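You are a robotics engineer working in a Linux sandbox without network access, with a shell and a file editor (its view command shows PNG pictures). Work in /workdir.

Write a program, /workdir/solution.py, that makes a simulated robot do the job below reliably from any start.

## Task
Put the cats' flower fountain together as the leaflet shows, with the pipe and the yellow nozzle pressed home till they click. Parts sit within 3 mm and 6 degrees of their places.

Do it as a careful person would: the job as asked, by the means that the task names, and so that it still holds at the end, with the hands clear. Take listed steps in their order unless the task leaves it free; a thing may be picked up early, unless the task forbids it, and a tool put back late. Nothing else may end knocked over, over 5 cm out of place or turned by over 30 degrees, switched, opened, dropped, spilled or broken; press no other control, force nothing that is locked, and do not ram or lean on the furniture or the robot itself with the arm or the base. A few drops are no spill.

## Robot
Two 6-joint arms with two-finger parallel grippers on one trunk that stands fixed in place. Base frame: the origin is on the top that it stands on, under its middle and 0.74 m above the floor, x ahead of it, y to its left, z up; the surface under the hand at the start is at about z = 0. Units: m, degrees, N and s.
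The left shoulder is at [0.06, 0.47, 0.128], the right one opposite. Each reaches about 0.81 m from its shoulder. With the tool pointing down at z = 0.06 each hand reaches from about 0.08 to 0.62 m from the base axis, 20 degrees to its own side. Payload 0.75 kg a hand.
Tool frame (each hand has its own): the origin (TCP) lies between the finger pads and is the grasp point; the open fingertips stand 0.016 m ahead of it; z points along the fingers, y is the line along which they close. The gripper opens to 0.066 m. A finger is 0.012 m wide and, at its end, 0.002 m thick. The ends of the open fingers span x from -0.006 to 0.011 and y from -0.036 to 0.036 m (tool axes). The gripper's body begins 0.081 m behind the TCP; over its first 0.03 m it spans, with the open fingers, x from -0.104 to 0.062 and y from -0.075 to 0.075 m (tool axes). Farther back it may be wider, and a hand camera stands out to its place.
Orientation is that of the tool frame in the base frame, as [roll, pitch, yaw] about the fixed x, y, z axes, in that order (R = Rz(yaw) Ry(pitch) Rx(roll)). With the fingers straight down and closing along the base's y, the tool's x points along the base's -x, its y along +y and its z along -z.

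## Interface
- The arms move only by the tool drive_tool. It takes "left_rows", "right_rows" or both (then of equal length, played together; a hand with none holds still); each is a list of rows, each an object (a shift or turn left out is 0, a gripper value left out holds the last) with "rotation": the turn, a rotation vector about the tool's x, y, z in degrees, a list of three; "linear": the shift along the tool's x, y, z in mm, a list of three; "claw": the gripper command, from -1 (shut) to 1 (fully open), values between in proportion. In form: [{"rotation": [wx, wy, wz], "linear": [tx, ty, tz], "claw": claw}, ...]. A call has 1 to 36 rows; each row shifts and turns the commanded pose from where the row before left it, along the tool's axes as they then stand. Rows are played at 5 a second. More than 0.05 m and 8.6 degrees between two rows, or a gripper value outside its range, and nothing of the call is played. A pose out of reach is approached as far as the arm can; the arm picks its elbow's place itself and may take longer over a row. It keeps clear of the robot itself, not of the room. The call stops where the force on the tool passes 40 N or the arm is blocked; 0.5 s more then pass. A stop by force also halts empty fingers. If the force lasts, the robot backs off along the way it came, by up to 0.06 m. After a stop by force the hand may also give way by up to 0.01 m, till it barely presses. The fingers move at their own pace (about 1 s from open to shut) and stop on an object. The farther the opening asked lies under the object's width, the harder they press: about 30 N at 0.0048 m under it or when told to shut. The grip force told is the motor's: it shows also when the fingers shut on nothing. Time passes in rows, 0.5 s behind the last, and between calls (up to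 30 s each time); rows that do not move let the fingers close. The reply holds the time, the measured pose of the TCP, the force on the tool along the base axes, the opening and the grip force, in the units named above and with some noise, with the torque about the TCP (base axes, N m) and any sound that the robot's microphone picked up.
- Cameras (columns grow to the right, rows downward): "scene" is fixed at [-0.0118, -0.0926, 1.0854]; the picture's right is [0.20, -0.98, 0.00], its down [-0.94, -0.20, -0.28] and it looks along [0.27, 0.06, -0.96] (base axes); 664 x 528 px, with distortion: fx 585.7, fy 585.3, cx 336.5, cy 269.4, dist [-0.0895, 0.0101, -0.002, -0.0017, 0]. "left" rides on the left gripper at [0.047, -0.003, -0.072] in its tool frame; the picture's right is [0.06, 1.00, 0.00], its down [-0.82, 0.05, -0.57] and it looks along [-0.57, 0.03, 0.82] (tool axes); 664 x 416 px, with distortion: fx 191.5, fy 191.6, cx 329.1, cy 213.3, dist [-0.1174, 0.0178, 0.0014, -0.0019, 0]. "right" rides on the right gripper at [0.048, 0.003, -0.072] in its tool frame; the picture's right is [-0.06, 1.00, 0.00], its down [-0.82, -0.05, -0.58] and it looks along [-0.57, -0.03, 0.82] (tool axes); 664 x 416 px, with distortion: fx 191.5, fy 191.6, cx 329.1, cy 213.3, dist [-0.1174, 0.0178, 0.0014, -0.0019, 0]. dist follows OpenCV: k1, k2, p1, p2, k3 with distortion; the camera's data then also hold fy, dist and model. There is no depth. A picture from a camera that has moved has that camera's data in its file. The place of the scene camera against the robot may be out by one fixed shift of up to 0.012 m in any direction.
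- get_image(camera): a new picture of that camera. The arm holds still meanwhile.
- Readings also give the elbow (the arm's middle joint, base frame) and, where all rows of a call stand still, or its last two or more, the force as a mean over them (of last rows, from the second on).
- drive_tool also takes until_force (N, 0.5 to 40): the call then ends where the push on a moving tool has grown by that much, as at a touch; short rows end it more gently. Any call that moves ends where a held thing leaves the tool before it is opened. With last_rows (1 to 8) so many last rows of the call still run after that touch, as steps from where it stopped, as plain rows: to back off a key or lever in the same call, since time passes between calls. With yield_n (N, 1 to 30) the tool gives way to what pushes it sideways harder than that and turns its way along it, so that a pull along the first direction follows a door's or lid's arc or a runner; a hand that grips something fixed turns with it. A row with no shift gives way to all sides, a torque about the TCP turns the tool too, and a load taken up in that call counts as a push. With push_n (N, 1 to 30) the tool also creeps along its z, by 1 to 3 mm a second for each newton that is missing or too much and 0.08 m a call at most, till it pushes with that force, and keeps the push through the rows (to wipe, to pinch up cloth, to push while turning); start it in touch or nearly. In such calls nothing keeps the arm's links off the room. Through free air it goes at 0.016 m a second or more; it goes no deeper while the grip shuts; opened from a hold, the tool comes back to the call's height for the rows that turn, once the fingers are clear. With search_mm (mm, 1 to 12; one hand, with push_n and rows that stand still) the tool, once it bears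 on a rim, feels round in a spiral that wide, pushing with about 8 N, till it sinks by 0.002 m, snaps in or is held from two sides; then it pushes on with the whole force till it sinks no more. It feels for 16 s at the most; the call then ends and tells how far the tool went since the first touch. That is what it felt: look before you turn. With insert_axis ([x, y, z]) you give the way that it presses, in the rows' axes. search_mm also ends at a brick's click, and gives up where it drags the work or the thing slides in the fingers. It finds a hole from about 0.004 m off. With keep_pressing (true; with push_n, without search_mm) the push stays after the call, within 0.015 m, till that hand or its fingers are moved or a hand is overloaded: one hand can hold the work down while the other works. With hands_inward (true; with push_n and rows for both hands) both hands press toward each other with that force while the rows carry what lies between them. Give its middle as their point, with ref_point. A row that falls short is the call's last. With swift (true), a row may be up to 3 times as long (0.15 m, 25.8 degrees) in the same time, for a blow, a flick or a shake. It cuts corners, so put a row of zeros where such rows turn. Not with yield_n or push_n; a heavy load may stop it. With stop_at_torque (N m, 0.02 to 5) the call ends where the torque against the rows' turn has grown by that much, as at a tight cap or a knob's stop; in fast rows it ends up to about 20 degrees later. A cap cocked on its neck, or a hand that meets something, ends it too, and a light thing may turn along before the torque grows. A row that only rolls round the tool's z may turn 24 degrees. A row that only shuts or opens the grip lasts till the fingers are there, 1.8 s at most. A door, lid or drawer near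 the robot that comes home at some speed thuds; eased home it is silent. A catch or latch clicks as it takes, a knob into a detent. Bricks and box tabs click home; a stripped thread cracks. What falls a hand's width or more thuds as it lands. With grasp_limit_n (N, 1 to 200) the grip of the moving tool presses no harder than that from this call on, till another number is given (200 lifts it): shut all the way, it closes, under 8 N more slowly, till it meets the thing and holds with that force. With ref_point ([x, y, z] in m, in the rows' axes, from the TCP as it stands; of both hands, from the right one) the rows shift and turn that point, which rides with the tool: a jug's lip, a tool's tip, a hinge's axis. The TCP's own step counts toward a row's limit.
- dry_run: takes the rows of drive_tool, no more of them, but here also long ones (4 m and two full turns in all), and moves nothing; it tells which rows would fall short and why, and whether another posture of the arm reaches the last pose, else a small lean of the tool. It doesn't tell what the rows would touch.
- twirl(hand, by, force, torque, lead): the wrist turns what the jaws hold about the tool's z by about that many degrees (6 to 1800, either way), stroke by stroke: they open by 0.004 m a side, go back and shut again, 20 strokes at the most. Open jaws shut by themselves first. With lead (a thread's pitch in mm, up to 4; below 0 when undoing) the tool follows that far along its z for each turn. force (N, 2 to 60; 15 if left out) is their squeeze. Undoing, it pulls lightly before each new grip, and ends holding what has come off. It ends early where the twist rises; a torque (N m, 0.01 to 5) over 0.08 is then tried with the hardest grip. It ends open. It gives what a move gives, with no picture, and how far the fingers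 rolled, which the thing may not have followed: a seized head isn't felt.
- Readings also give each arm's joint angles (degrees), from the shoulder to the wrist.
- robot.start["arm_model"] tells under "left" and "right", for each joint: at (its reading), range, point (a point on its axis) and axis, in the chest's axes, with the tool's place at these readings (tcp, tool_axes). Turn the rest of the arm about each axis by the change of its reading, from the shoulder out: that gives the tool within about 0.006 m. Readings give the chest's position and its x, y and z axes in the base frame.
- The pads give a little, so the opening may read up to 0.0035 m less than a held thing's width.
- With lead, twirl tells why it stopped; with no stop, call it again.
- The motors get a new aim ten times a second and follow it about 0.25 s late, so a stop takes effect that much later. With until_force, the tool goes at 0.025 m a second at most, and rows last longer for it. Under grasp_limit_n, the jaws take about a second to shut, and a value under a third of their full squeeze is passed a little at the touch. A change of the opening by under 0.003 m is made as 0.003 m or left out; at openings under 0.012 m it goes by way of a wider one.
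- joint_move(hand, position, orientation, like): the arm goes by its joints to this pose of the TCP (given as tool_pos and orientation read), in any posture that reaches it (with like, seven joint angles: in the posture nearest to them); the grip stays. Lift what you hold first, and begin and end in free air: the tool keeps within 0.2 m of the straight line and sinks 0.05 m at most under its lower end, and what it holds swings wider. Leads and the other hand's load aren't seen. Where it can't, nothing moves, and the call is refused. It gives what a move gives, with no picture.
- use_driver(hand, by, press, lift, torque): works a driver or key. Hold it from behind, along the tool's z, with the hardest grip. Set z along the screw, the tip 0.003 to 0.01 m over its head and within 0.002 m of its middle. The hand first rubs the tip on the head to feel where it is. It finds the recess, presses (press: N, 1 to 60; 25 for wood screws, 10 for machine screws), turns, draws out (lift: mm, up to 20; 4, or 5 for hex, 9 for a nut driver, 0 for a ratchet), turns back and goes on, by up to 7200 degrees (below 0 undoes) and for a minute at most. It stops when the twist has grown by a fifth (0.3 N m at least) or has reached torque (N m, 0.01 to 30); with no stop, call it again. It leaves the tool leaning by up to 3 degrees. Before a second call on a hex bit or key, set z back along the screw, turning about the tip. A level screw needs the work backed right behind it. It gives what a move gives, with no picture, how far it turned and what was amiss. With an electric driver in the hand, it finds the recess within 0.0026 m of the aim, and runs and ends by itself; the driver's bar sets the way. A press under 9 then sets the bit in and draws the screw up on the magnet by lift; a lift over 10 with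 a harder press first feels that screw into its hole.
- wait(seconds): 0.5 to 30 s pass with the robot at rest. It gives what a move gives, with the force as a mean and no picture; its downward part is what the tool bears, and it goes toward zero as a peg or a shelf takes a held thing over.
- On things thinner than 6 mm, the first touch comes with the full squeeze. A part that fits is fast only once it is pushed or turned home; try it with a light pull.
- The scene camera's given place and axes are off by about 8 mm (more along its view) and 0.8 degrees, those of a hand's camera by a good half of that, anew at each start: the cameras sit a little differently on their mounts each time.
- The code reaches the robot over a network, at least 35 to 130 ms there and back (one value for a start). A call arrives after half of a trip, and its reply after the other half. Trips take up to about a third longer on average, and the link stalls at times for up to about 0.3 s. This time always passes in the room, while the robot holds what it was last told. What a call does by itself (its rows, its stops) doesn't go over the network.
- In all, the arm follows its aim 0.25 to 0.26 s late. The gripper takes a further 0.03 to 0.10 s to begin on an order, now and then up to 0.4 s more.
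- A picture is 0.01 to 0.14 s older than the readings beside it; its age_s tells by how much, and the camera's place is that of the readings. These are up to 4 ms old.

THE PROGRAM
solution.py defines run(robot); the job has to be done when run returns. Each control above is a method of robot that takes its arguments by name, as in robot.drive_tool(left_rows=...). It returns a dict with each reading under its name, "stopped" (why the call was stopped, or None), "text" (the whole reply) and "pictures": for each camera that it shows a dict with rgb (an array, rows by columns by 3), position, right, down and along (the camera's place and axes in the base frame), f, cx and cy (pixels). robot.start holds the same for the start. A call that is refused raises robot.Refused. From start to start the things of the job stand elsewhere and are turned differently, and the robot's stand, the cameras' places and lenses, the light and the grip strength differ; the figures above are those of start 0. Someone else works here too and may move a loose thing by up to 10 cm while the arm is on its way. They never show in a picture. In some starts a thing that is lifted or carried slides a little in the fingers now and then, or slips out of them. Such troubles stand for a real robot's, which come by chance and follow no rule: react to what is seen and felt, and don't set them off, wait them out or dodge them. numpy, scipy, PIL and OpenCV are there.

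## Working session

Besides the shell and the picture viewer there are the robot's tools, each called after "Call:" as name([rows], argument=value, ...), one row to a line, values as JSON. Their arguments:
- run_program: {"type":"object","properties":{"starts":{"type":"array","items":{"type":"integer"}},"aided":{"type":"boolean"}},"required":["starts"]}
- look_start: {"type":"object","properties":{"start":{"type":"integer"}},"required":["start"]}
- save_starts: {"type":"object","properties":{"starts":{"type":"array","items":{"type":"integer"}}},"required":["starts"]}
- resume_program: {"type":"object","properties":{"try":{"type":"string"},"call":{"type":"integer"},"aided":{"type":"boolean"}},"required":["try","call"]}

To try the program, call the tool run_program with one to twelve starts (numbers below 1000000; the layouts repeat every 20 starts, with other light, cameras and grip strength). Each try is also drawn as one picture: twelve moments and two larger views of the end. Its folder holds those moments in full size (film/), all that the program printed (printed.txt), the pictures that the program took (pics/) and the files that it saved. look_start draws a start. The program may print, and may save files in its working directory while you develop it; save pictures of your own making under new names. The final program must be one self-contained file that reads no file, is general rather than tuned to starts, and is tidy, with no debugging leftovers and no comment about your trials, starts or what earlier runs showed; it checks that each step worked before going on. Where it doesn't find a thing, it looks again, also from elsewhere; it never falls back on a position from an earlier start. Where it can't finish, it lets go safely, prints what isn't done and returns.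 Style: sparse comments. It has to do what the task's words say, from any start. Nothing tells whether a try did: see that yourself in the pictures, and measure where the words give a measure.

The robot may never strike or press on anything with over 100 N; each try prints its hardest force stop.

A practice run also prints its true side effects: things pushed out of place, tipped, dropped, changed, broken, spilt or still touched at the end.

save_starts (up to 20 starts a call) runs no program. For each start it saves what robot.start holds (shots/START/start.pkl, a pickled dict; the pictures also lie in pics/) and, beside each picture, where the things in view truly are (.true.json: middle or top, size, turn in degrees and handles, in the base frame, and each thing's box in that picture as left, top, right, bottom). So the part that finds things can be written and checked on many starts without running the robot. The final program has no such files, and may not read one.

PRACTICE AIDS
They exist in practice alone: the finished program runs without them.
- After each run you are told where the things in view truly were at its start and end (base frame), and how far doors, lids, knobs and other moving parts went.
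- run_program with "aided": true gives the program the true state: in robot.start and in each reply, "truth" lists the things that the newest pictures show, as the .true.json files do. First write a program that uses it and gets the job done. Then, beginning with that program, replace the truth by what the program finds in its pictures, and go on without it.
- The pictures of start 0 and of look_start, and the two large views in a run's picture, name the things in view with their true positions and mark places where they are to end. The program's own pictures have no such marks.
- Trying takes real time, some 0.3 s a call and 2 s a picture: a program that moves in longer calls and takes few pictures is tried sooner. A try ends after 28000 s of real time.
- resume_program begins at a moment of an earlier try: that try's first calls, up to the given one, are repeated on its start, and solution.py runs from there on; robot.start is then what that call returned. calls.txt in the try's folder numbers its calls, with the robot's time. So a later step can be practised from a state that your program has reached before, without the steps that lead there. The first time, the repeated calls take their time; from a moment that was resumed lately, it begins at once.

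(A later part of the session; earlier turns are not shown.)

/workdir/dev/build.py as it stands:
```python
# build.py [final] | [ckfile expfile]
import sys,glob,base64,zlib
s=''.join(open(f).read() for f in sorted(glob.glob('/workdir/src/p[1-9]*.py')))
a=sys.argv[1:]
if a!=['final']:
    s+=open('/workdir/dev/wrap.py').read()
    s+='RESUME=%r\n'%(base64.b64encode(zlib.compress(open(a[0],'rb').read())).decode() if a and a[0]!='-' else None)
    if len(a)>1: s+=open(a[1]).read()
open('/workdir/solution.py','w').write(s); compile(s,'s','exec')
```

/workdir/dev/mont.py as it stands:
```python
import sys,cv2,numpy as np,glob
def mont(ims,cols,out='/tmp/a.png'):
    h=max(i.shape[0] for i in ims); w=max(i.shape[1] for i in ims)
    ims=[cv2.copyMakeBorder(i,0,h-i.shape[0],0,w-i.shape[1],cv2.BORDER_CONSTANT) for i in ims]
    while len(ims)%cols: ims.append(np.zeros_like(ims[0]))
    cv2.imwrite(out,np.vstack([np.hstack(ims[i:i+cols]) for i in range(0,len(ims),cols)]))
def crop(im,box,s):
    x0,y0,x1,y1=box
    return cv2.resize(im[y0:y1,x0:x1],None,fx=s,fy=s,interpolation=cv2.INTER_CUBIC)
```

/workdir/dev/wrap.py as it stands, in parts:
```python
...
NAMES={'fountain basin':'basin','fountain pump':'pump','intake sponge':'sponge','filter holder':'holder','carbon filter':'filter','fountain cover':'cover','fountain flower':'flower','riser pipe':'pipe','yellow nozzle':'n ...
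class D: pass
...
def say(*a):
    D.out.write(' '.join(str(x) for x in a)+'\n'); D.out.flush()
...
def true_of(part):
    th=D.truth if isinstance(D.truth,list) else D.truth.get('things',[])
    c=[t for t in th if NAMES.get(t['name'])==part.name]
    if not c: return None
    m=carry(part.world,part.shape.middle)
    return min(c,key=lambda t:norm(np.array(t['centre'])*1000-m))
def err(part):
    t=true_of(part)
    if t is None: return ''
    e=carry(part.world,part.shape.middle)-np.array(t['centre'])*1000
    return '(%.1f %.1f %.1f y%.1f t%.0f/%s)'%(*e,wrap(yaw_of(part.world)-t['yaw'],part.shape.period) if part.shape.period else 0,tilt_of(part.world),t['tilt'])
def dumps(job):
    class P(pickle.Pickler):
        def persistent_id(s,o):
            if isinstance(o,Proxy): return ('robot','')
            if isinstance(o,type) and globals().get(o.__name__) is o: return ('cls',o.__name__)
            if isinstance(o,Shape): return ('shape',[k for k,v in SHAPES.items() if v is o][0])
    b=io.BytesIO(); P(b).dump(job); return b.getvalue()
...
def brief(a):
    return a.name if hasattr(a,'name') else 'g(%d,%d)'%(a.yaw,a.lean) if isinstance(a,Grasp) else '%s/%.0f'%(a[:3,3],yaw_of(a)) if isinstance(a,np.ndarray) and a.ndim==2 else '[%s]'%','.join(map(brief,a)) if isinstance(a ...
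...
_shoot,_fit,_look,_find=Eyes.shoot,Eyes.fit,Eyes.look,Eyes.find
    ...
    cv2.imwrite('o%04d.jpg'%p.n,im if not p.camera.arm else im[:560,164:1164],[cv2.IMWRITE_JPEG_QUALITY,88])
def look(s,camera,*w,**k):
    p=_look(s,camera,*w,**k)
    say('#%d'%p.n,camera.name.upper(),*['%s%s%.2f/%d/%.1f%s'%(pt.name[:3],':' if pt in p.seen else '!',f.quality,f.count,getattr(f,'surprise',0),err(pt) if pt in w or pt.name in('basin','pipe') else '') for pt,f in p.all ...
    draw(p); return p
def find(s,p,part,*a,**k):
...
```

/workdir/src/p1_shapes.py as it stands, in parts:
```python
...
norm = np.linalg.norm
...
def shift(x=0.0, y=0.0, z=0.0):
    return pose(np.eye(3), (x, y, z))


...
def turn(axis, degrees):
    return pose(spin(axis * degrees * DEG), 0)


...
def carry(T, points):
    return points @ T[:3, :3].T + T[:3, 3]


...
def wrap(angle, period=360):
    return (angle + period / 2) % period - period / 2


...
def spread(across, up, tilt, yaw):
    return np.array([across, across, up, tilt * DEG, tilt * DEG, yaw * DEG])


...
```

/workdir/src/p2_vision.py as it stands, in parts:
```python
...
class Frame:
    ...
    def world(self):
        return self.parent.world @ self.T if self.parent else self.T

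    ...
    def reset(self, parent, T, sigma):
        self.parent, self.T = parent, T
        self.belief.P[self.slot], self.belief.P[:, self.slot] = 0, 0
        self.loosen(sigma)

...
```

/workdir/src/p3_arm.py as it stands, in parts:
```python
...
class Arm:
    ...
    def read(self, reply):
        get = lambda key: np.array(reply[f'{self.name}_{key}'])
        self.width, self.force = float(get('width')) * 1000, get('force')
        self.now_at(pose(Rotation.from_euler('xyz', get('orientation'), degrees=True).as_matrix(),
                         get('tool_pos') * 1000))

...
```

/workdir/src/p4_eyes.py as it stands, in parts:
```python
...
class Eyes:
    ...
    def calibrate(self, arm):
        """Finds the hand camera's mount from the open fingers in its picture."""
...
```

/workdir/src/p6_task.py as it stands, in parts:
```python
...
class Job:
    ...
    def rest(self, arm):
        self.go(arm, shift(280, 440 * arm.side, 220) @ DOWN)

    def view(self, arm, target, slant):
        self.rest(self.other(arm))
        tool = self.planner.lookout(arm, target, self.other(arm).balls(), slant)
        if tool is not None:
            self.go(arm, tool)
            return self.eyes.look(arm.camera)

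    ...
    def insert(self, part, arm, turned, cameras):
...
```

```bash
cd /workdir/runs/008_start6; cut -c1-330 trace.txt | head -70
```

```text
== search [basin,cover,holder] call 2
#3 t2.6 l 8  [ 281.5  438.8  225.7] F [ 5.7 -1.8  4.0] w66.1   
#4 t4.5 r 6  [ 281.8 -438.4  224.7] F [ 6.5 -0.2  2.2] w66.1   
#5 SCENE
   find basin scene 0.76/406 ('[284.3  53.7  -0.0]/81', '(-3.7 -7.3 -0.5 y179.8 t0/0)')
   find cover scene 0.89/124 ('[ 393.9  389.2    5.9]/88', '(-2.1 -6.8 0.9 y-0.5 t0/0)')
   find holder scene 0.86/296 ('[ 390.1 -280.9    5.5]/93', '(-5.9 -9.9 -0.0 y-0.5 t0/0)')
#6 SCENE bas:0.81/406/0.8(-2.8 -6.7 -0.5 y179.8 t0/0) cov:1.00/124/0.6 hol:0.88/296/0.7
== search [pump,sponge,pipe,filter,filter,flower,nozzle] call 6
#7 SCENE bas:0.81/406/0.7(-2.9 -6.7 -0.5 y179.8 t0/0) cov:1.00/124/0.5 hol:0.88/296/0.6
   find filter scene 0.86/167 ('[ 252.9 -220.9    5.2]/-177', '(-5.1 -8.9 -0.1 y-0.8 t0/0)')
   find filter scene 0.84/167 ('[ 260.3 -357.1    5.1]/3', '(-6.7 -9.1 -0.1 y-0.7 t0/0)')
#8 t12.1 l 9  [ 304.0  293.1  135.0] F [-4.8  4.7 -0.9] w66.1   
#9 LEFT bas:0.67/60/1.8(-3.5 -6.7 -0.5 y179.9 t0/0) cov:0.96/181/3.7
   find pump left 0.43/22 False
   find sponge left 0.75/80 ('[ 260.7  391.5    5.1]/88', '(-2.3 -4.5 0.1 y-0.6 t0/0)')
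   find pipe left 0.18/106 False
   find flower left 0.76/70 ('[ 262.1  262.7    6.6]/29', '(-2.9 -6.3 1.6 y-0.5 t0/0)')
   find nozzle left 0.39/46 False
#10 t16.1 l 9  [ 281.9  449.2  217.0] F [-0.7 -0.2 -4.6] w66.1   
#11 t18.5 r 9  [ 303.0 -296.4  135.1] F [-5.2 -4.4 -1.4] w66.1   
#12 RIGHT hol:0.87/243/2.0 fil:0.93/107/1.9 fil:0.89/158/1.4
   find pump right None False
   find pipe right 0.09/106 False
   find nozzle right 0.10/46 False
#13 t22.0 r 10  [ 284.7 -428.6  220.4] F [ 0.6  1.3 -4.8] w66.1   
#14 t23.8 l 6  [ 302.6  439.7  127.9] F [ 0.7  1.0  3.7] w66.1   
#15 LEFT cov:0.97/177/1.7 flo:0.66/62/0.8 spo:0.69/84/1.9
   find pump left 0.71/121 ('[ 264.9  459.4    6.6]/-91', '(-0.1 -3.6 1.1 y-0.4 t0/0)')
   find pipe left 0.31/106 False
   find nozzle left 0.21/23 False
#16 t28.0 l 11  [ 303.8  166.1  127.0] F [-5.5  6.7 -1.3] w66.1   
#17 LEFT bas!0.36/286/2.5(-1.8 -5.4 -0.6 y179.8 t0/0) cov:0.96/78/1.4 hol!0.48/164/0.9 flo:1.00/36/1.3
   find pipe left 0.30/75 False
   find nozzle left 0.17/32 False
#18 t31.8 l 12  [ 279.7  445.2  218.9] F [ 0.1 -1.3 -4.7] w66.1   
#19 t34.9 r 12  [ 303.2 -159.2  129.2] F [-6.2 -7.2 -2.5] w66.1   
#20 RIGHT bas!0.47/131/1.2(-1.1 -4.7 -0.6 y179.9 t0/0) cov!0.21/38/2.7 hol:0.93/235/2.5 fil:0.57/160/0.4 fil:1.00/22/1.4
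   find pipe right 0.08/74 False
   find nozzle right 0.05/26 False
#21 t38.7 r 11  [ 304.6 -424.6  134.4] F [ 7.1  1.5  1.8] w66.1   
#22 RIGHT hol:0.90/94/1.9 fil:0.72/167/2.1 fil:0.93/158/1.6
   find pipe right 0.08/103 False
   find nozzle right 0.15/46 False
#23 t41.0 r 5  [ 283.7 -428.5  220.7] F [-0.3  0.0 -3.6] w66.1   
#24 t44.9 l 16  [ 301.0   30.7  126.9] F [-6.5 13.0 -3.8] w66.1   
#25 LEFT bas:0.60/259/2.2(-0.3 -4.4 -0.6 y180.0 t0/0) hol:0.64/290/1.6 fil:1.00/43/1.0 fil:0.90/50/1.4
   find pipe left 0.39/51 False
   find nozzle left None False
#26 t49.3 l 16  [ 281.6  445.9  218.0] F [ 0.8  0.1 -3.0] w66.1   
#27 t53.1 r 16  [304.4 -31.2 124.5] F [ -6.9 -13.2  -2.8] w66.1   
#28 RIGHT bas!0.43/294/2.7(-0.3 -4.4 -0.6 y-180.0 t0/0) cov!0.21/194/2.3 hol:0.92/98/1.6
   find pipe right 0.39/83 False
   find nozzle right 0.07/31 False
#29 t58.0 r 16  [ 281.0 -428.9  223.7] F [ 1.9  0.6 -1.8] w66.1   
#30 t60.4 l 8  [ 410.7  435.4  129.1] F [-8.5 -0.1 -1.1] w66.1   
#31 LEFT cov:0.99/243/1.2
   find pipe left 0.17/49 False
   find nozzle left 0.49/46 False
#32 t63.3 l 8  [ 413.2  280.8  130.2] F [-9.1  4.6 -2.6] w66.1   
#33 LEFT bas:0.67/39/1.1(-0.6 -4.4 -0.6 y-179.9 t0/0) cov:0.99/173/1.6
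   find pipe left 0.12/106 False
   find nozzle left 0.25/46 False
#34 t66.0 l 7  [ 413.0  125.6  127.0] F [-9.6  9.8 -2.6] w66.1   
#35 LEFT bas:0.56/120/2.5(-0.7 -4.2 -0.6 y-179.8 t0/0) cov:1.00/28/1.5
   find pipe left 0.28/73 False
   find nozzle left 0.14/34 False
#36 t70.1 l 14  [ 280.3  445.6  218.9] F [ 5.5 -1.6  4.1] w66.1   
#37 t73.7 r 14  [ 415.3 -123.0  129.0] F [-9.6 -9.5 -3.9] w66.1   
#38 RIGHT bas:0.57/49/2.3(-1.0 -3.7 -0.5 y-179.8 t0/0) hol:0.83/174/2.5
```

```bash
cd /workdir/runs/008_start6; python3 - <<'E'
import sys; sys.path.insert(0,'../../dev')
from mont import *
mont([cv2.imread('o0009.jpg'),cv2.imread('o0015.jpg'),cv2.imread('o0025.jpg'),cv2.imread('o0006.jpg')[300:860,130:1130]],2)
E
sed -n 70,200p trace.txt | grep -A2 "pipe left 0.[5-9]" | cut -c1-200; ls pics | head -5
```

```text
   find pipe left 0.56/106 ('[ 261.7  333.1    5.7]/0', '(-0.2 -2.9 0.7 y0.0 t0/0)')
   find nozzle left 0.28/46 False
#48 t89.1 l 1  [ 204.3  274.9  137.3] F [-0.5  0.4 -5.2] w66.1   
000_left.json
000_left.png
000_right.json
000_right.png
000_scene.json
```

View /tmp/a.png

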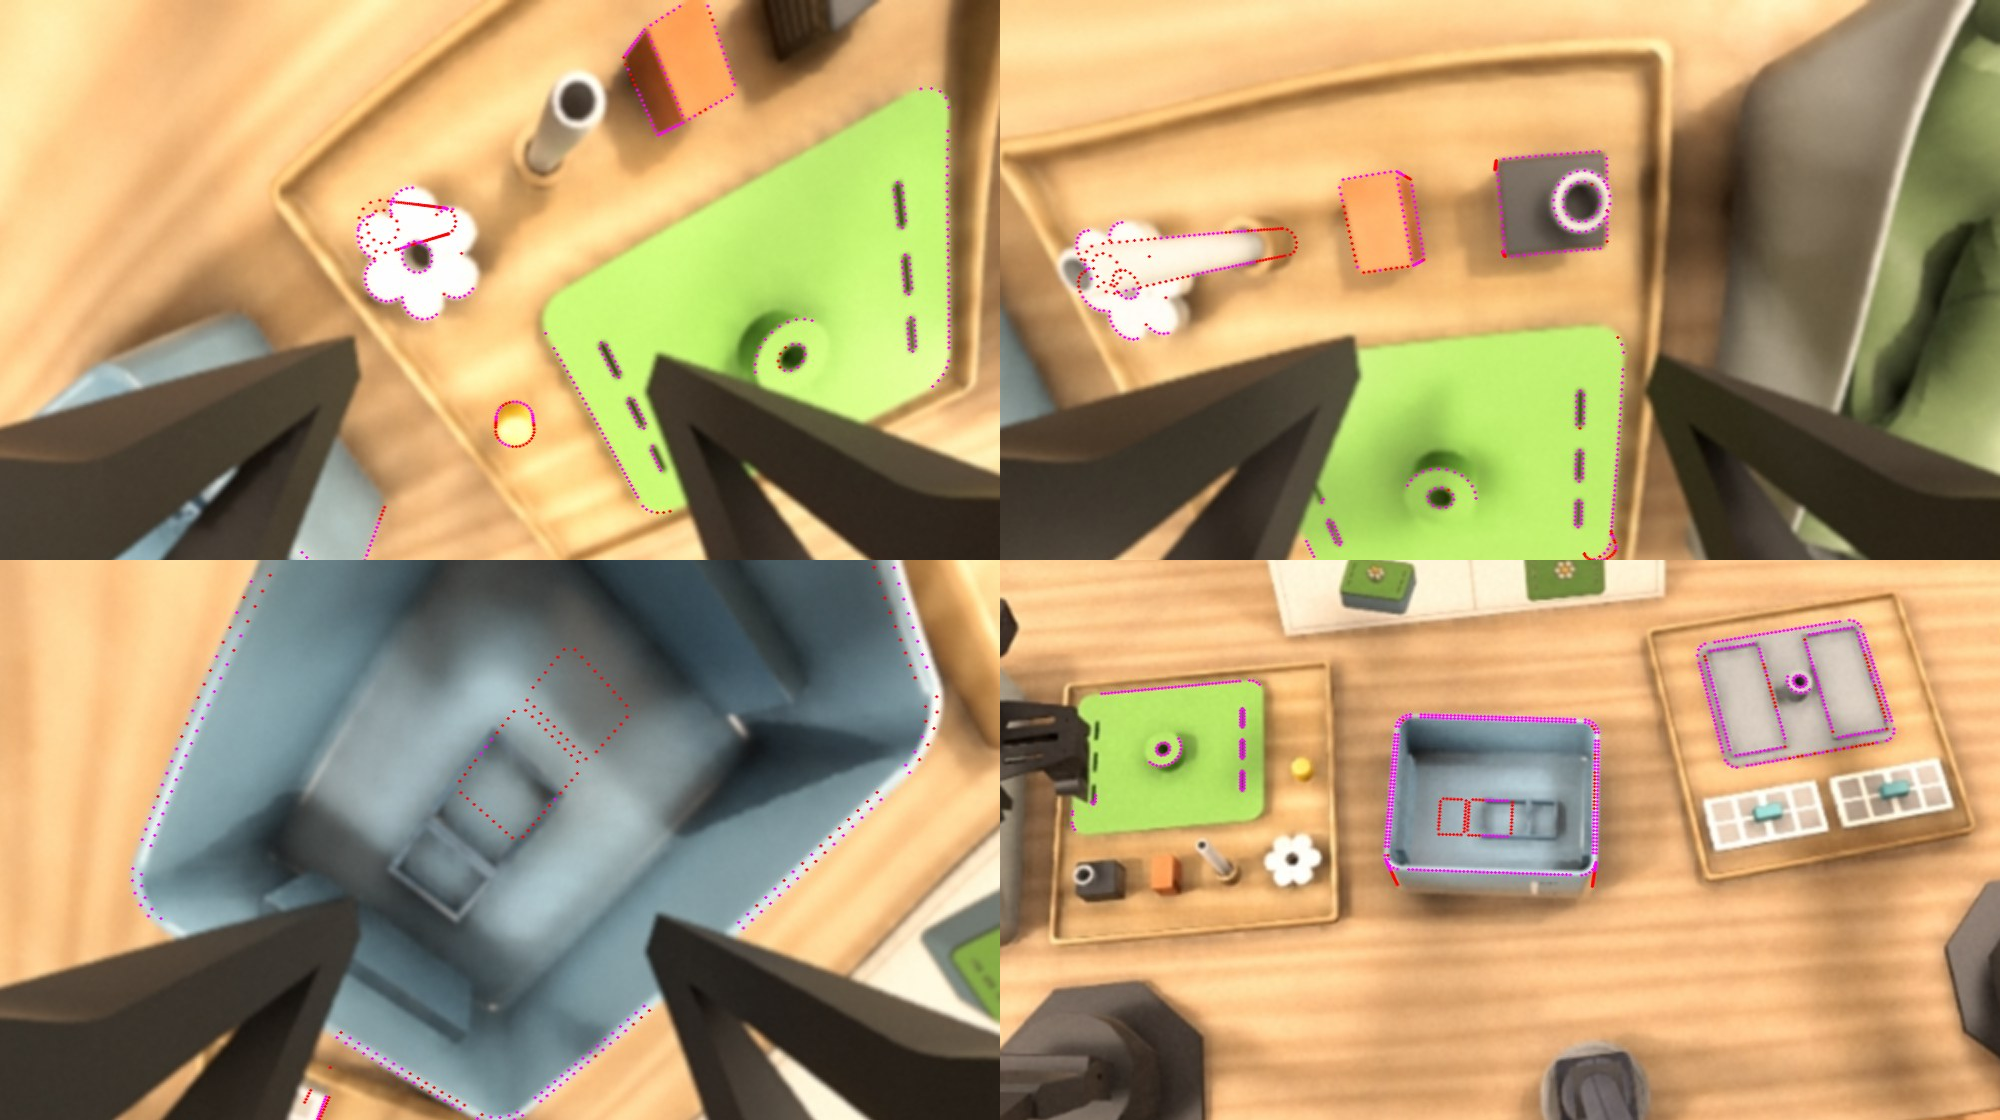

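```bash
cd /workdir; df -h . | tail -1; ls runs/008_start6/pics | sed -n 5,14p; cat runs/008_start6/calls.txt | head -8; du -sh runs/008_start6 runs/008_start6/*/; ls -la runs/008_start6/*.pkl
```

```text
/dev/vda        252G  1.8G   80G   3% /
000_scene.json
000_scene.png
001_left.json
001_left.png
002_right.json
002_right.png
005_scene.json
005_scene.png
006_scene.json
006_scene.png
1 0.1 s get_image
2 0.3 s get_image
3 2.6 s drive_tool
4 4.5 s drive_tool
5 4.5 s get_image
6 5.7 s get_image
7 8.9 s get_image
8 12.1 s drive_tool
18M	runs/008_start6
-rw-r--r-- 1 agent agent 225894 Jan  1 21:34 runs/008_start6/log.pkl
```

```bash
cd /workdir; python3 - <<'E'
p='dev/wrap.py'; s=open(p).read()
s=s.replace('''def look(s,camera,*w,**k):
    p=_look(s,camera,*w,**k)
''','''def look(s,camera,*w,**k):
    open('s%04d.pkl'%(D.n+1),'wb').write(zlib.compress(dumps((s,camera,w)),1))
    p=_look(s,camera,*w,**k)
''')
open(p,'w').write(s)
E
cat > dev/x_cheat.py <<'E'
def set_truth(job,parts):
    used=[]
    for part in parts:
        for t in D.truth:
            if NAMES.get(t['name'])==part.name and t not in used and not any(o.known and o is not part and o.name==part.name and norm(o.world[:2,3]-np.array(t['centre'][:2])*1000)<20 for o in job.parts):
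                used.append(t); part.reset(None,shift(t['centre'][0]*1000,t['centre'][1]*1000,t['foot_top_z'][0]*1000)@turn(Z,t['yaw']),spread(.4,.3,.05,.3)); part.known=True; break
def survey(self):
    for arm in self.arms: self.eyes.calibrate(arm)
    for arm in self.arms: self.rest(arm)
    self.eyes.look(self.eyes.scene); set_truth(self,self.parts)
    self.eyes.look(self.eyes.scene)
    for arm in self.arms: self.eyes.look(arm.camera)
    for arm,t,sl in ((0,self.parts[-3],8),(0,self.pipe,8),(0,self.pipe,35),(0,self.basin,15),(1,self.holder,8),(1,self.basin,15)):
        self.view(self.arms[arm],t.world[:3,3],sl)
def search(self,parts):
    say('== cheat search',brief(parts))
    for arm in self.arms: self.rest(arm)
    self.eyes.look(self.eyes.scene)
    for part in parts:
        t=true_of(part); say('   truth',t,'was',err(part)); part.known=False
    set_truth(self,parts)
Job.survey,Job.search=survey,search
_look2=Eyes.look
def look2(s,camera,*w,**k):
    p=_look2(s,camera,*w,**k)
    p.missed=[q for q in p.missed if true_of(q) and norm(carry(q.world,q.shape.middle)-np.array(true_of(q)['centre'])*1000)>5]
    return p
Eyes.look=look2
E
python3 dev/build.py - dev/x_cheat.py
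```

```text
(no output)
```

Call:
run_program(starts=[6,7], aided=true)

```text
start 6: the program ran to its end; ended at 536 s after 403 calls; force stops 1, the hardest at 43 N; side effects: none; picture: runs/009_start6/film.png
truly, at the start (base frame, m): fountain basin middle [0.288, 0.061, 0.043], turned -99.0 degrees; fountain pump middle [0.265, 0.463, 0.026], turned -91.0 degrees; intake sponge middle [0.263, 0.396, 0.02], turned -91.0 degrees; filter holder middle [0.396, -0.271, 0.019], turned -86.0 degrees; carbon filter middle [0.258, -0.212, 0.017], turned 4.0 degrees; carbon filter middle [0.267, -0.348, 0.017], turned 4.0 degrees; fountain cover middle [0.396, 0.396, 0.019], turned -91.0 degrees; fountain flower middle [0.265, 0.269, 0.014], turned -91.0 degrees; riser pipe middle [0.262, 0.336, 0.054], turned -91.0 degrees; yellow nozzle middle [0.365, 0.257, 0.014], turned -91.0 degrees; flower fountain tray middle [0.351, -0.274, 0.008], turned -86.0 degrees; flower fountain tray middle [0.347, 0.369, 0.013], turned -91.0 degrees
truly, at the end (base frame, m): fountain basin middle [0.286, 0.063, 0.043], turned -100.0 degrees; filter holder middle [0.286, 0.065, 0.075], turned 80.0 degrees; carbon filter middle [0.295, 0.117, 0.092], turned 80.0 degrees; carbon filter middle [0.276, 0.011, 0.063], turned 80.0 degrees; fountain cover middle [0.287, 0.062, 0.105], turned -100.0 degrees; fountain flower middle [0.285, 0.064, 0.128], turned 80.0 degrees; flower fountain tray middle [0.351, -0.274, 0.008], turned -86.0 degrees; flower fountain leaflet middle [0.625, 0.06, 0.133], turned -90.0 degrees; flower fountain tray middle [0.347, 0.369, 0.013], turned -91.0 degrees
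~~~^^^^^^
  File "solution.py", line 1326, in g
    try: r=f(s,*a,**k)
           ~^^^^^^^^^^
  File "solution.py", line 1248, in install
    arm, grasp, place = self.planner.plan(part, seat)
                        ~~~~~~~~~~~~~~~~~^^^^^^^^^^^^
  File "solution.py", line 1326, in g
    try: r=f(s,*a,**k)
           ~^^^^^^^^^^
  File "solution.py", line 1011, in plan
    raise Trouble(f'no hand can take the {part.name} to its place')
<run_path>.Trouble: no hand can take the nozzle to its place

calls 403 t 535.1 cpu 64

start 7: the program ran to its end; ended at 459 s after 352 calls; force stops 1, the hardest at 51 N; side effects: none; picture: runs/009_start7/film.png
truly, at the start (base frame, m): fountain basin middle [0.331, 0.057, 0.043], turned -98.0 degrees; fountain pump middle [0.226, 0.439, 0.026], turned -91.0 degrees; intake sponge middle [0.224, 0.372, 0.02], turned -91.0 degrees; filter holder middle [0.35, -0.269, 0.019], turned -87.0 degrees; carbon filter middle [0.214, -0.208, 0.017], turned 3.0 degrees; carbon filter middle [0.221, -0.344, 0.017], turned 3.0 degrees; fountain cover middle [0.357, 0.372, 0.019], turned -91.0 degrees; fountain flower middle [0.227, 0.245, 0.014], turned -91.0 degrees; riser pipe middle [0.223, 0.312, 0.054], turned -91.0 degrees; yellow nozzle middle [0.326, 0.233, 0.014], turned -91.0 degrees; flower fountain tray middle [0.306, -0.271, 0.008], turned -87.0 degrees; flower fountain tray middle [0.309, 0.345, 0.013], turned -91.0 degrees; green shorts middle [0.314, 0.662, 0.036], its own corners (two of the hem, then the upper outer ends) [[0.354, 0.71, 0.005], [0.244, 0.691, 0.005], [0.227, 0.713, 0.03], [0.357, 0.753, 0.009]], the middle of its top edge [0.229, 0.67, 0.049], 19% lying open; clothes basket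 middle [0.305, 0.66, 0.043], turned -90.0 degrees
truly, at the end (base frame, m): fountain basin middle [0.287, 0.24, 0.062], turned -51.0 degrees; fountain pump middle [0.294, 0.169, 0.034], turned 77.0 degrees; intake sponge middle [0.256, 0.281, 0.044], turned 54.0 degrees; filter holder middle [0.342, 0.03, 0.014], turned -84.0 degrees; carbon filter middle [0.325, -0.005, 0.03], turned 73.0 degrees; carbon filter middle [0.336, 0.094, 0.019], turned 98.0 degrees; fountain cover middle [0.328, 0.394, 0.021], turned -84.0 degrees; fountain flower middle [0.189, 0.311, 0.015], turned -109.0 degrees; riser pipe middle [0.233, 0.37, 0.054], turned -119.0 degrees; flower fountain leaflet middle [0.575, 0.06, 0.133], turned -90.0 degrees; flower fountain tray middle [0.306, -0.271, 0.008], turned -87.0 degrees; flower fountain tray middle [0.319, 0.379, 0.013], turned -108.0 degrees
~~~~^^^^^^
  File "solution.py", line 1326, in g
    try: r=f(s,*a,**k)
           ~^^^^^^^^^^
  File "solution.py", line 1248, in install
    arm, grasp, place = self.planner.plan(part, seat)
                        ~~~~~~~~~~~~~~~~~^^^^^^^^^^^^
  File "solution.py", line 1326, in g
    try: r=f(s,*a,**k)
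           ~^^^^^^^^^^
  File "solution.py", line 1011, in plan
    raise Trouble(f'no hand can take the {part.name} to its place')
<run_path>.Trouble: no hand can take the cover to its place

calls 352 t 458.1 cpu 57
```

View /workdir/runs/009_start6/film.png

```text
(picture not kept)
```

```bash
cd /workdir/runs/009_start6; grep -n "==" trace.txt | cut -c1-150 | head -80
```

```text
20:== install pump call 21
21:== plan pump [ 287.1   53.1    2.8]/-99 call 21
22:== plan -> [left,g(90,0),[ 287.1   53.1    2.8]/-99]
23:== fetch pump left g(90,0) call 21
40:== fetch -> True
41:== put pump left g(90,0) 0.0 call 37
59:== insert pump left 0.0 [left] call 54
84:== release pump left g(90,0) basin call 61
91:== install sponge call 67
92:== plan sponge [ 285.0   13.9    4.6]/-99 call 67
93:== plan -> [left,g(0,0),[ 285.0   13.9    4.6]/-99]
94:== fetch sponge left g(0,0) call 67
110:== fetch -> True
111:== put sponge left g(0,0) 0.0 call 82
127:== insert sponge left 0.0 [left] call 97
152:== release sponge left g(0,0) basin call 104
159:== install pipe call 110
160:== plan pipe [ 288.9   60.9   32.0]/-99 call 110
161:== plan -> [left,g(60,0),[ 288.9   60.9   32.0]/-129]
162:== fetch pipe left g(60,0) call 110
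177:== fetch -> True
178:== put pipe left g(60,0) -30.0 call 124
196:== insert pipe left -30.0 [left] call 141
220:== release pipe left g(60,0) basin call 147
227:== install holder call 153
228:== plan holder [ 288.4   61.3   52.3]/-99 call 153
229:== plan -> [right,g(0,20),[ 288.4   61.3   52.3]/81]
230:== fetch holder right g(0,20) call 153
248:== fetch -> True
249:== put holder right g(0,20) 180.0 call 170
270:== insert holder right 180.0 [right,left] call 190
290:== release holder right g(0,20) basin call 209
297:== install filter call 215
298:== plan filter [ 295.3  121.9   85.1]/82 call 215
299:== plan -> [right,g(0,38),[ 295.3  121.9   85.1]/82]
300:== fetch filter right g(0,38) call 215
316:== fetch -> True
317:== put filter right g(0,38) 0.0 call 230
335:== insert filter right 0.0 [right] call 247
358:== release filter right g(0,38) basin call 252
365:== install filter call 258
366:== plan filter [ 278.1    9.8   87.8]/-98 call 258
367:== plan -> [right,g(0,10),[ 278.1    9.8   87.8]/82]
368:== fetch filter right g(0,10) call 258
389:== fetch -> True
390:== put filter right g(0,10) 180.0 call 278
409:== insert filter right 180.0 [right] call 296
412:== release filter right g(0,10) basin call 298
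419:== install cover call 304
420:== plan cover [ 287.0   58.7   76.0]/-99 call 304
421:== plan -> [left,g(15,0),[ 287.0   58.7   76.0]/-99]
422:== fetch cover left g(15,0) call 304
444:== fetch -> True
445:== put cover left g(15,0) 0.0 call 325
470:== insert cover left 0.0 [left,right] call 349
494:== release cover left g(15,0) basin call 355
501:== install flower call 361
502:== plan flower [ 287.8   59.7  104.3]/-99 call 361
503:== plan -> [left,g(180,0),[ 287.8   59.7  104.3]/81]
504:== fetch flower left g(180,0) call 361
520:== fetch -> True
521:== put flower left g(180,0) 180.0 call 376
536:== insert flower left 180.0 [left,right] call 390
545:== release flower left g(180,0) basin call 398
551:== install nozzle call 403
552:== plan nozzle [ 288.1   59.8  122.3]/-99 call 403
553:== TROUBLE in plan no hand can take the nozzle to its place
554:== TROUBLE in install no hand can take the nozzle to its place
```

```bash
cd /workdir/runs/009_start6; sed -n 23,226p trace.txt | sed 's/ cov:[^ ]*//; s/ hol[:!][^ ]*//; s/ fil[:!][^ ]*//g; s/ flo[:!][^ ]*//; s/ noz[:!][^ ]*//' | cut -c1-420
```

```text
== fetch pump left g(90,0) call 21
#22 t31.4 r 17  [ 278.3 -433.0  220.5] F [-1.1  0.9 -4.0] w66.1   
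#23 t33.0 l 5  [ 265.8  466.5  151.2] F [ 5.2 -1.8  2.6] w66.1   
#24 t34.5 l 3 {'grasp_limit_n': 200} [ 265.6  466.5  150.9] F [ 1.8 -2.9  1.8] w54.0   
#25 LEFT pip!0.53/106/0.8(-0.1 0.2 0.1 y0.0 t0/0) pum:0.65/124/0.8(-0.5 0.4 -0.5 y-0.2 t0/0) spo:0.75/93/0.8
#26 t36.7 l 7  [ 265.8  463.7   77.7] F [ 1.4  1.2  3.0] w54.0   
#27 LEFT pip!0.38/52/1.2(-0.1 0.2 0.1 y0.0 t0/0) pum:0.58/122/1.2(-0.6 0.4 -0.5 y-0.3 t0/0) spo:0.74/66/1.8
#28 t38.1 l 3  [ 268.1  463.2   43.1] F [ 1.5 -0.9  3.1] w54.0   
#29 LEFT pip!0.14/28/0.4(-0.1 0.2 0.1 y0.0 t0/0) pum!0.52/112/1.5(-0.6 0.5 -0.5 y-0.3 t0/0) spo:0.62/52/1.6
#30 t39.3 l 1  [ 265.4  464.2   32.2] F [ 1.1 -0.3  3.1] w54.0   
#31 LEFT pum!0.52/105/1.2(-0.6 0.5 -0.5 y-0.3 t0/0) spo:0.70/44/1.5
#32 t40.4 l 1  [ 266.6  464.0   33.9] F [-0.4 -0.1 -5.5] w54.0   
#33 LEFT pum!0.55/104/1.1(-0.6 0.5 -0.5 y-0.3 t0/0) spo:0.68/44/1.3
#34 t42.3 l 3 {'grasp_limit_n': 200} [ 267.6  463.9   34.7] F [ 0.0 -0.1  0.6] w39.1   
#35 t44.0 l 5  [ 267.0  464.8   59.9] F [-1.2  0.6 -5.6] w39.1   
#36 LEFT pip!0.23/39/0.4(-0.1 0.2 0.1 y0.0 t0/0) pum!0.49/84/1.2(0.0 0.7 0.2 y0.2 t0/0) spo:0.76/62/1.2
#37 t46.1 l 6  [ 269.2  465.9  149.5] F [-0.6 -1.2 -5.3] w39.1   
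== fetch -> True
== put pump left g(90,0) 0.0 call 37
#38 t49.8 l 15  [ 295.4   53.9  147.7] F [-5.6 11.0 -3.6] w39.1   
#39 LEFT bas:0.58/221/2.0(0.8 0.1 -0.9 y0.2 t0/0) pip!0.25/36/1.1(-0.1 0.1 0.1 y0.0 t0/0) pum:0.73/85/2.6(0.9 -0.3 -1.8 y-1.1 t1/1)
#40 t53.2 l 12  [ 291.9   52.1   56.1] F [ 1.8 -1.8  3.0] w39.1   
#41 LEFT bas:0.74/77/2.0(7.7 -0.6 0.6 y0.7 t3/0) pum:0.67/84/1.2(0.8 -0.3 -1.9 y-1.2 t0/1)
#42 t54.5 l 2  [ 296.7   53.1   45.4] F [-0.4 -1.9  2.5] w39.1   
#43 LEFT bas:0.71/77/3.1(7.5 -0.9 0.6 y0.6 t3/0) pum:0.67/84/0.7(0.1 -0.5 -1.5 y-1.1 t0/1)
#44 t55.5 l 1  [ 295.6   51.5   45.5] F [-2.0  3.7 -3.8] w39.1   
#45 t56.3 l 1  [ 295.6   49.2   46.4] F [ 0.4 -2.4 -3.4] w39.1   
#46 t57.1 l 1  [ 297.3   51.9   47.3] F [-1.6  3.7 -4.1] w39.1   
#47 t57.9 l 1  [ 295.9   50.7   45.6] F [ 5.4 -8.1 -0.3] w39.1   
#48 t59.0 l 1  [ 297.1   50.8   47.7] F [-2.4  3.5 -4.3] w39.1   
#49 LEFT bas:0.79/77/0.9(7.6 -0.7 1.2 y0.6 t3/0) pum:0.65/83/0.7(0.4 -0.6 -2.4 y-1.1 t0/0)
#50 t60.0 l 1  [ 296.7   51.6   45.5] F [ 5.8 -9.4 -2.1] w39.1   
#51 t60.8 l 1  [ 295.0   51.6   45.6] F [-0.5  1.0 -5.5] w39.1   
#52 t61.6 l 1  [ 295.1   50.1   47.7] F [ 2.5 -2.5 -4.9] w39.1   
#53 t62.4 l 1  [ 294.8   50.7   47.2] F [  5.1 -10.2  -1.9] w39.1   
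#54 t63.2 l 1  [ 296.4   51.8   47.4] F [-0.9  0.9 -5.4] w39.1   
== insert pump left 0.0 [left] call 54
#55 t64.2 l 2  [ 296.4   48.6   48.0] F [-4.6 10.1 -0.9] w39.1   
#56 t65.6 l 4  [ 295.5   50.2   44.6] F [ 1.7 -1.8  2.4] w39.1   
#57 t66.6 l 2  [ 295.3   50.8   43.9] F [-3.6  3.6  3.2] w39.1   
#58 t67.8 l 3  [ 295.7   50.5   43.9] F [-2.2  2.5  5.2] w39.1   
#59 LEFT bas:0.86/72/1.2(7.6 -0.6 1.4 y0.6 t4/0) pum:0.69/83/0.6(-0.0 -0.2 -2.7 y-1.4 t0/0)
#60 t80.5 l 5 {'push_n': 8, 'search_mm': 4, 'insert_axis': [-0.0020249903077450494, 0.0004887324861547626, 0.9999978302750517]} [ 289.9   52.0   34.5] F [ 0.0  2.8 -0.6] w39.1 stopped in row 5 (left hand): it sank and bears again, or is held from two sides; the commanded pose is now the measured one {'the left tool went since the first touch': [-0.0056, 0.0017, -0.0093], 'stopped in row 5 (left hand)': 'it sank and b
left_tool_pos: [0.2899, 0.052, 0.0345]
left_orientation: [179.3, 2.8, 172.6]
left_force: [0.0, 2.8, -0.6]
left_mean force: [0.45, -0.3, 9.57]
left_wrist_torque: [-0.14, 0.03, -0.04]
left_width: 0.0391
left_grasp_force: 27.8
left_joint angles: [62.3, 29.8, 0.0, 84.8, -2.9, 64.4, 56.1]
left_elbow: [0.153, 0.2923, 0.359]
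right_tool_pos: [0.2796, -0.4348, 0.2231]
right_orientation: [177.4, -1.3, 178.8]
right_force: [1.5, 0.3, 0.3]
right_mean force: [0.6, 0.52, -0.05]
right_wrist_torque: [-0.01, 0.06, -0.03]
right_width: 0.0661
right_grasp_force: 0.0
right_joint angles: [6.6, -25.3, 0.
#61 LEFT bas!0.93/57/5.3(7.6 -1.6 1.4 y0.6 t4/0) pum:0.55/85/2.1(0.7 -0.6 -1.8 y-1.3 t1/3)
== release pump left g(90,0) basin call 61
#62 t82.4 l 3 {'grasp_limit_n': 200} [ 290.2   52.1   34.6] F [-0.3 -0.2  0.3] w54.0   
#63 LEFT bas:0.92/91/2.4(7.5 -1.7 1.2 y0.5 t3/0) pum:0.57/106/2.2(6.0 -1.8 -3.5 y0.3 t2/0)
#64 t84.7 l 6  [ 290.7   48.1   67.9] F [-0.7  0.3 -5.6] w54.0   
#65 LEFT bas!0.20/111/3.4(7.2 -1.9 0.5 y0.4 t3/0) pum:0.62/120/4.0(5.4 -2.4 -5.2 y0.6 t1/0)
#66 t86.3 l 4  [ 290.5   46.8  141.0] F [-0.1  0.3 -5.6] w54.0   
#67 LEFT bas!0.48/261/6.4(6.3 -1.8 0.8 y0.1 t3/0) pum:0.73/124/1.3(0.4 -1.5 -4.2 y0.5 t2/0)
== install sponge call 67
== plan sponge [ 285.0   13.9    4.6]/-99 call 67
== plan -> [left,g(0,0),[ 285.0   13.9    4.6]/-99]
== fetch sponge left g(0,0) call 67
#68 t91.2 l 18  [ 263.4  396.6  152.7] F [ 5.7 -3.2  1.9] w54.0   
#69 t92.6 l 3 {'grasp_limit_n': 200} [ 263.0  397.2  152.6] F [ 3.8 -2.0  0.2] w48.3   
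#70 LEFT bas!0.45/303/5.2(6.2 -1.7 0.8 y0.1 t3/0) pip!0.32/106/1.1(-0.1 0.1 0.1 y0.0 t0/0) pum!0.38/63/2.1 spo:0.67/84/1.3(-0.1 0.2 -0.1 y-0.1 t0/0)
#71 t95.0 l 7  [ 263.5  396.2   80.5] F [ 1.5  0.9  3.1] w48.3   
#72 LEFT bas!0.48/300/2.1(6.3 -1.7 0.8 y0.1 t3/0) pip!0.40/106/2.1(-0.1 0.1 0.1 y0.0 t0/0) spo:0.73/84/1.4(-0.1 0.1 -0.1 y-0.1 t0/0)
#73 t96.6 l 4  [ 263.2  393.2   43.3] F [ 2.1  1.6  3.8] w48.3   
#74 LEFT bas!0.06/49/0.9(6.3 -1.7 0.7 y0.1 t3/0) pip!0.13/82/0.4(-0.1 0.1 0.1 y0.0 t0/0) spo:0.77/84/1.6(-0.1 0.1 -0.1 y-0.2 t0/0)
#75 t97.6 l 1  [ 263.0  393.1   33.4] F [ 1.5 -1.5  2.7] w48.3   
#76 LEFT bas!0.14/28/0.6(6.3 -1.7 0.7 y0.1 t3/0) pip!0.14/74/1.5(-0.1 0.1 0.2 y0.0 t0/0) spo:0.81/78/1.5(-0.1 0.1 -0.2 y-0.2 t0/0)
#77 t98.6 l 1  [ 263.7  394.0   33.2] F [ 5.5 -3.8 -1.3] w48.3   
#78 LEFT bas!0.00/32/0.1(6.3 -1.6 0.7 y0.1 t3/0) pip!0.12/74/0.1(-0.1 0.1 0.2 y0.0 t0/0) spo:0.84/80/1.2(-0.1 0.1 -0.2 y-0.2 t0/0)
#79 t101.2 l 3 {'grasp_limit_n': 8} [ 263.2  395.0   33.4] F [ 3.6 -3.2  0.5] w27.7   
#80 t103.0 l 6  [ 263.8  397.0   59.5] F [-0.3  0.4 -4.9] w26.6   
#81 LEFT bas!0.50/135/3.0(6.3 -1.7 0.7 y0.1 t3/0) pip!0.31/106/0.6(-0.1 0.1 0.2 y0.0 t0/0) spo:0.74/50/1.9(-3.0 -1.2 -2.3 y-0.2 t3/0)
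#82 t105.3 l 6  [ 263.7  399.6  151.7] F [-0.3 -0.7 -5.5] w26.6   
== fetch -> True
== put sponge left g(0,0) 0.0 call 82
#83 t108.9 l 15  [ 287.3   11.8  150.6] F [-5.3 13.1 -3.9] w26.6   
#84 LEFT bas:0.74/160/2.8(0.1 -1.0 -1.6 y0.4 t5/0) pum:0.59/100/3.4 spo:0.69/52/1.5(-2.9 -1.6 -3.1 y-0.3 t1/2)
#85 t112.6 l 13  [ 286.7    9.5   58.5] F [ 0.7 -2.6  2.6] w26.6   
#86 LEFT bas!0.34/65/2.5(0.1 -0.9 -1.5 y0.4 t5/0) pum!0.26/100/4.1 spo:0.71/51/0.9(-3.9 -2.3 -3.2 y-0.6 t0/3)
#87 t113.9 l 2  [ 287.5   13.1   43.1] F [-0.1 -1.3  3.3] w26.6   
#88 LEFT bas!0.44/51/2.0(0.1 -0.9 -1.5 y0.4 t5/0) pum!0.81/100/5.0 spo!0.48/52/1.9(-3.2 -1.8 -3.1 y-0.7 t0/3)
#89 t115.3 l 1  [ 287.0   13.5   41.6] F [  5.3 -11.8   0.1] w26.2   
#90 t116.2 l 1  [ 287.5   13.5   42.2] F [ 1.6 -4.1 -3.4] w26.2   
#91 t117.1 l 1  [ 289.6   14.0   44.1] F [ 1.5 -5.1 -4.1] w26.2   
#92 t117.9 l 1  [ 288.4   13.9   44.1] F [  6.9 -11.7  -1.9] w26.6   
#93 t118.7 l 1  [ 286.8   14.3   44.6] F [-4.0  8.2 -1.3] w26.6   
#94 LEFT bas!0.50/52/2.2(0.1 -0.9 -1.5 y0.4 t5/0) pum!0.80/100/5.1 spo!0.39/51/0.5(-3.9 -1.7 -3.5 y-0.4 t0/3)
#95 t120.1 l 1  [ 288.1   11.8   46.0] F [-3.4  5.0  0.0] w26.6   
#96 t120.9 l 1  [ 288.5   13.6   45.9] F [-4.8  8.8 -0.8] w26.6   
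#97 t121.7 l 1  [ 287.3   12.9   45.1] F [ 2.5 -2.7  1.8] w26.6   
== insert sponge left 0.0 [left] call 97
#98 t122.7 l 2  [ 287.7   12.5   45.0] F [-5.1 10.6 -0.4] w26.6   
#99 t123.9 l 3  [ 287.8   12.6   42.9] F [ 1.2 -4.0  5.1] w26.6   
#100 t124.9 l 2  [ 287.3   11.8   40.9] F [-0.7  0.9  3.0] w26.6   
#101 t126.1 l 3  [ 287.2   11.8   40.8] F [-0.2 -1.4  5.7] w26.6   
#102 LEFT bas!0.49/52/4.6(0.1 -0.9 -1.5 y0.4 t5/0) pum!0.77/91/5.0 spo:0.59/49/3.1(-2.7 -4.2 -4.4 y0.9 t8/5)
#103 t130.0 l 5 {'push_n': 8, 'search_mm': 4, 'insert_axis': [0.05542013020846058, -0.03074332202076413, 0.9979897080224855]} [ 285.8   11.5   30.1] F [ 3.0 -7.6  2.6] w26.2 stopped in row 5 (left hand): it sank and bears again, or is held from two sides; the commanded pose is now the measured one {'the left tool went since the first touch': [-0.0003, -0.0003, -0.0086], 'stopped in row 5 (left hand)': 'it sank and be
left_tool_pos: [0.2858, 0.0115, 0.0301]
left_orientation: [176.2, 2.5, 82.3]
left_force: [3.0, -7.6, 2.6]
left_mean force: [-0.35, -1.71, 7.95]
left_wrist_torque: [0.16, 0.08, -0.01]
left_width: 0.0262
left_grasp_force: 5.1
left_joint angles: [64.5, 34.4, 0.0, 77.7, -2.1, 63.8, -32.3]
left_elbow: [0.154, 0.2731, 0.3419]
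right_tool_pos: [0.2797, -0.4349, 0.2234]
right_orientation: [177.3, -1.2, 178.8]
right_force: [0.6, -0.2, -0.7]
right_mean force: [0.12, 0.06, 0.18]
right_wrist_torque: [0.01, -0.01, 0.0]
right_width: 0.0661
right_grasp_force: 0.2
right_joint angles: [6.6, -25.4,
#104 LEFT bas!0.31/51/1.7(-0.9 0.1 -1.5 y0.4 t5/0) pum!0.46/76/2.4 spo:0.74/34/3.8(-4.5 -9.4 -7.9 y1.2 t15/4)
== release sponge left g(0,0) basin call 104
#105 t132.1 l 3 {'grasp_limit_n': 200} [ 290.1   13.1   30.3] F [ 1.0  1.9 -1.0] w47.9   
#106 LEFT bas!0.27/66/1.8(0.1 0.1 -1.5 y0.4 t5/0) pum!0.76/85/4.9 spo!0.41/69/3.5(-1.5 -10.4 -1.9 y2.2 t15/0)
#107 t134.5 l 6  [ 289.8   13.8   57.8] F [ 0.0 -0.5 -4.9] w48.3   
#108 LEFT bas!0.22/79/3.8(0.1 0.1 -1.5 y0.4 t5/0) pum!0.34/100/5.0 spo!0.67/79/4.9(-0.4 -9.4 -2.0 y2.2 t15/0)
#109 t136.5 l 5  [ 289.1   14.7  137.5] F [ 0.9  0.4 -4.5] w48.3   
#110 LEFT bas!0.53/192/3.5(0.1 0.1 -1.5 y0.4 t5/0) pum!0.49/100/7.4 spo:0.99/79/1.8(0.6 -3.9 -1.9 y1.2 t15/0)
== install pipe call 110
== plan pipe [ 288.9   60.9   32.0]/-99 call 110
== plan -> [left,g(60,0),[ 288.9   60.9   32.0]/-129]
== fetch pipe left g(60,0) call 110
#111 t144.0 l 15  [ 266.0  335.7  200.9] F [ 5.4 -4.1  2.7] w48.3   
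#112 t145.4 l 3 {'grasp_limit_n': 200} [ 265.8  336.1  200.8] F [ 4.2 -4.6  3.5] w26.2   
#113 LEFT pip:0.82/106/0.7(-0.1 0.1 0.1 y0.0 t0/0)
#114 t147.4 l 6  [ 264.7  335.8  141.4] F [ 1.5  0.0  3.0] w26.2   
#115 LEFT pip:0.84/106/0.6(-0.1 0.1 0.1 y0.0 t0/0)
#116 t149.0 l 4  [ 265.4  336.3  101.9] F [ 2.5 -0.2  2.7] w26.2   
#117 LEFT pip:0.75/106/0.9(-0.2 0.1 0.1 y0.0 t0/0)
#118 t150.0 l 1  [ 265.4  334.9   93.0] F [ 0.8 -0.4  3.1] w26.2   
#119 LEFT pip:0.75/106/0.4(-0.2 0.2 0.2 y0.0 t0/0)
#120 LEFT pip:0.72/106/0.6(-0.2 0.2 0.2 y0.0 t0/0)
#121 t151.7 l 3 {'grasp_limit_n': 200} [ 264.8  335.2   91.9] F [-0.7 -1.0  4.2] w11.0   
#122 t153.5 l 6  [ 264.9  336.8  117.2] F [ 0.1  0.1 -5.2] w11.0   
#123 LEFT pip!0.37/62/1.6(0.5 -0.2 -0.5 y0.0 t0/0)
#124 t155.4 l 5  [ 265.3  337.1  196.1] F [-0.4 -1.4 -4.7] w11.0   
== fetch -> True
== put pipe left g(60,0) -30.0 call 124
#125 t158.2 l 11  [ 284.5   58.6  192.9] F [-5.6 11.2 -5.2] w11.0   
#126 LEFT bas:0.67/232/2.3(1.2 1.4 -4.3 y0.2 t2/0) pip:0.66/64/0.7(-0.7 -0.6 -0.3 y0.0 t1/1) pum!0.42/109/1.6 spo:0.63/52/1.9
#127 t160.8 l 7  [ 284.2   58.3  139.1] F [ 1.2 -1.2  4.3] w11.0   
#128 LEFT bas:0.65/182/0.7(0.6 0.8 -4.1 y0.1 t2/0) pip:0.69/65/1.2(-0.1 -0.5 -0.8 y0.0 t1/0) pum!0.34/99/3.9 spo:0.77/35/1.3
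#129 t162.2 l 2  [ 284.8   59.0  132.4] F [ 3.7 -9.7  7.3] w11.0   
#130 LEFT bas!0.54/176/2.2(0.7 0.8 -4.0 y0.2 t2/0) pip:0.62/64/1.0(-6.2 0.3 -3.0 y0.0 t2/0) pum:0.67/89/3.4 spo!0.34/29/1.0
#131 t163.8 l 2  [ 287.8   59.0  132.2] F [ 1.5 -7.6  5.6] w11.0   
#132 t164.6 l 1  [ 289.2   59.5  132.2] F [-6.5  8.8  1.6] w11.0   
#133 t165.4 l 1  [ 290.5   59.7  132.2] F [-5.5  9.1  3.5] w11.0   
#134 t166.2 l 1  [ 290.7   59.4  132.1] F [-6.0  7.3  3.3] w11.0   
#135 t167.0 l 1  [ 290.4   59.3  132.1] F [ 2.6 -6.2  4.5] w11.0   
#136 LEFT bas!0.48/181/1.7(0.7 0.8 -4.0 y0.2 t2/0) pip!0.22/65/0.7(-4.5 -2.9 0.4 y0.0 t1/3) pum!0.54/99/2.5 spo!0.47/38/2.5
#137 t168.5 l 1  [ 291.4   59.3  132.2] F [-5.7  6.1  7.5] w11.0   
#138 t169.3 l 1  [ 291.6   59.8  132.1] F [ 1.4 -8.4 17.4] w11.0   
#139 t170.1 l 1  [ 291.7   61.1  131.9] F [-2.6  0.3 16.2] w11.0   
#140 t170.9 l 1  [ 291.9   61.1  131.8] F [-1.8  3.3 20.2] w11.0   
#141 t171.7 l 1  [ 292.3   60.0  131.6] F [ 0.6 -4.8 23.0] w11.0   
== insert pipe left -30.0 [left] call 141
#142 t172.9 l 3  [ 291.7   59.7  131.3] F [-3.6  5.6 17.9] w11.0   
#143 t174.1 l 3  [ 292.3   58.7  130.5] F [ 2.3 -7.4 25.0] w11.0   
#144 t175.5 l 4  [ 292.5   58.4  129.8] F [ 1.3 -7.1 25.3] w11.0   
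#145 LEFT bas:0.68/157/3.5(0.8 0.7 -3.6 y0.4 t2/0) pip!0.49/67/1.3(-0.4 -2.1 -5.1 y0.0 t2/4) pum!0.41/102/3.7 spo:0.59/37/2.1
#146 t192.7 l 5 {'push_n': 22, 'search_mm': 4, 'insert_axis': [0.02342839240474484, -0.011293072303864815, 0.9996617312607652]} [ 289.0   61.7  126.6] F [-4.7  6.7  9.1] w11.0  {'the left tool went since the first touch': [-0.0035, 0.0033, -0.0031]} TEXT time_s: 192.7
left_tool_pos: [0.289, 0.0617, 0.1266]
left_orientation: [178.9, -2.4, 112.4]
left_force: [-4.7, 6.7, 9.1]
left_mean force: [-0.67, -0.49, 11.84]
left_wrist_torque: [0.03, 0.03, 0.13]
left_width: 0.011
left_grasp_force: 28.0
left_joint angles: [61.3, 24.9, 0.0, 74.6, -1.4, 82.9, -6.2]
left_elbow: [0.1471, 0.3121, 0.375]
right_tool_pos: [0.2797, -0.435, 0.2235]
right_orientation: [177.3, -1.2, 178.8]
right_force: [-1.1, 0.2, 0.5]
right_mean force: [0.02, 0.05, -0.04]
right_wrist_torque: [0.01, 0.01, 0.02]
right_width: 0.0661
right_grasp_force: 0.1
right_joint angles: [6.5, -25.4, 
#147 LEFT bas:0.60/162/2.1(0.8 -0.4 -3.3 y0.4 t2/0) pip:0.56/62/1.3(-6.8 0.3 -3.8 y0.0 t2/1) pum:0.71/80/2.3
== release pipe left g(60,0) basin call 147
#148 t194.5 l 3 {'grasp_limit_n': 200} [ 289.3   61.2  117.6] F [-0.3  1.3  1.4] w26.2   
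#149 LEFT bas!0.49/177/7.3(0.8 -0.4 -3.3 y0.5 t2/0) pip!0.43/106/3.7(-34.1 38.2 57.7 y0.0 t3/120) pum:0.75/79/1.3
#150 t196.7 l 6  [ 290.9   60.5  146.8] F [-4.5  8.7 -3.8] w26.2   
#151 LEFT bas!0.41/212/5.6(0.9 -0.5 -3.2 y0.4 t2/0) pip:0.78/106/3.9(-34.1 45.4 56.9 y0.0 t9/120) pum:0.60/87/2.3
#152 t198.1 l 2  [ 294.2   56.3  186.0] F [-5.7 12.5 -3.3] w26.2   
#153 LEFT bas:0.65/263/1.3(0.8 -0.6 -3.2 y0.5 t2/0) pip:0.87/105/1.5(-29.5 42.1 55.8 y0.0 t6/120) pum!0.28/82/1.8 spo:0.82/71/2.4
```

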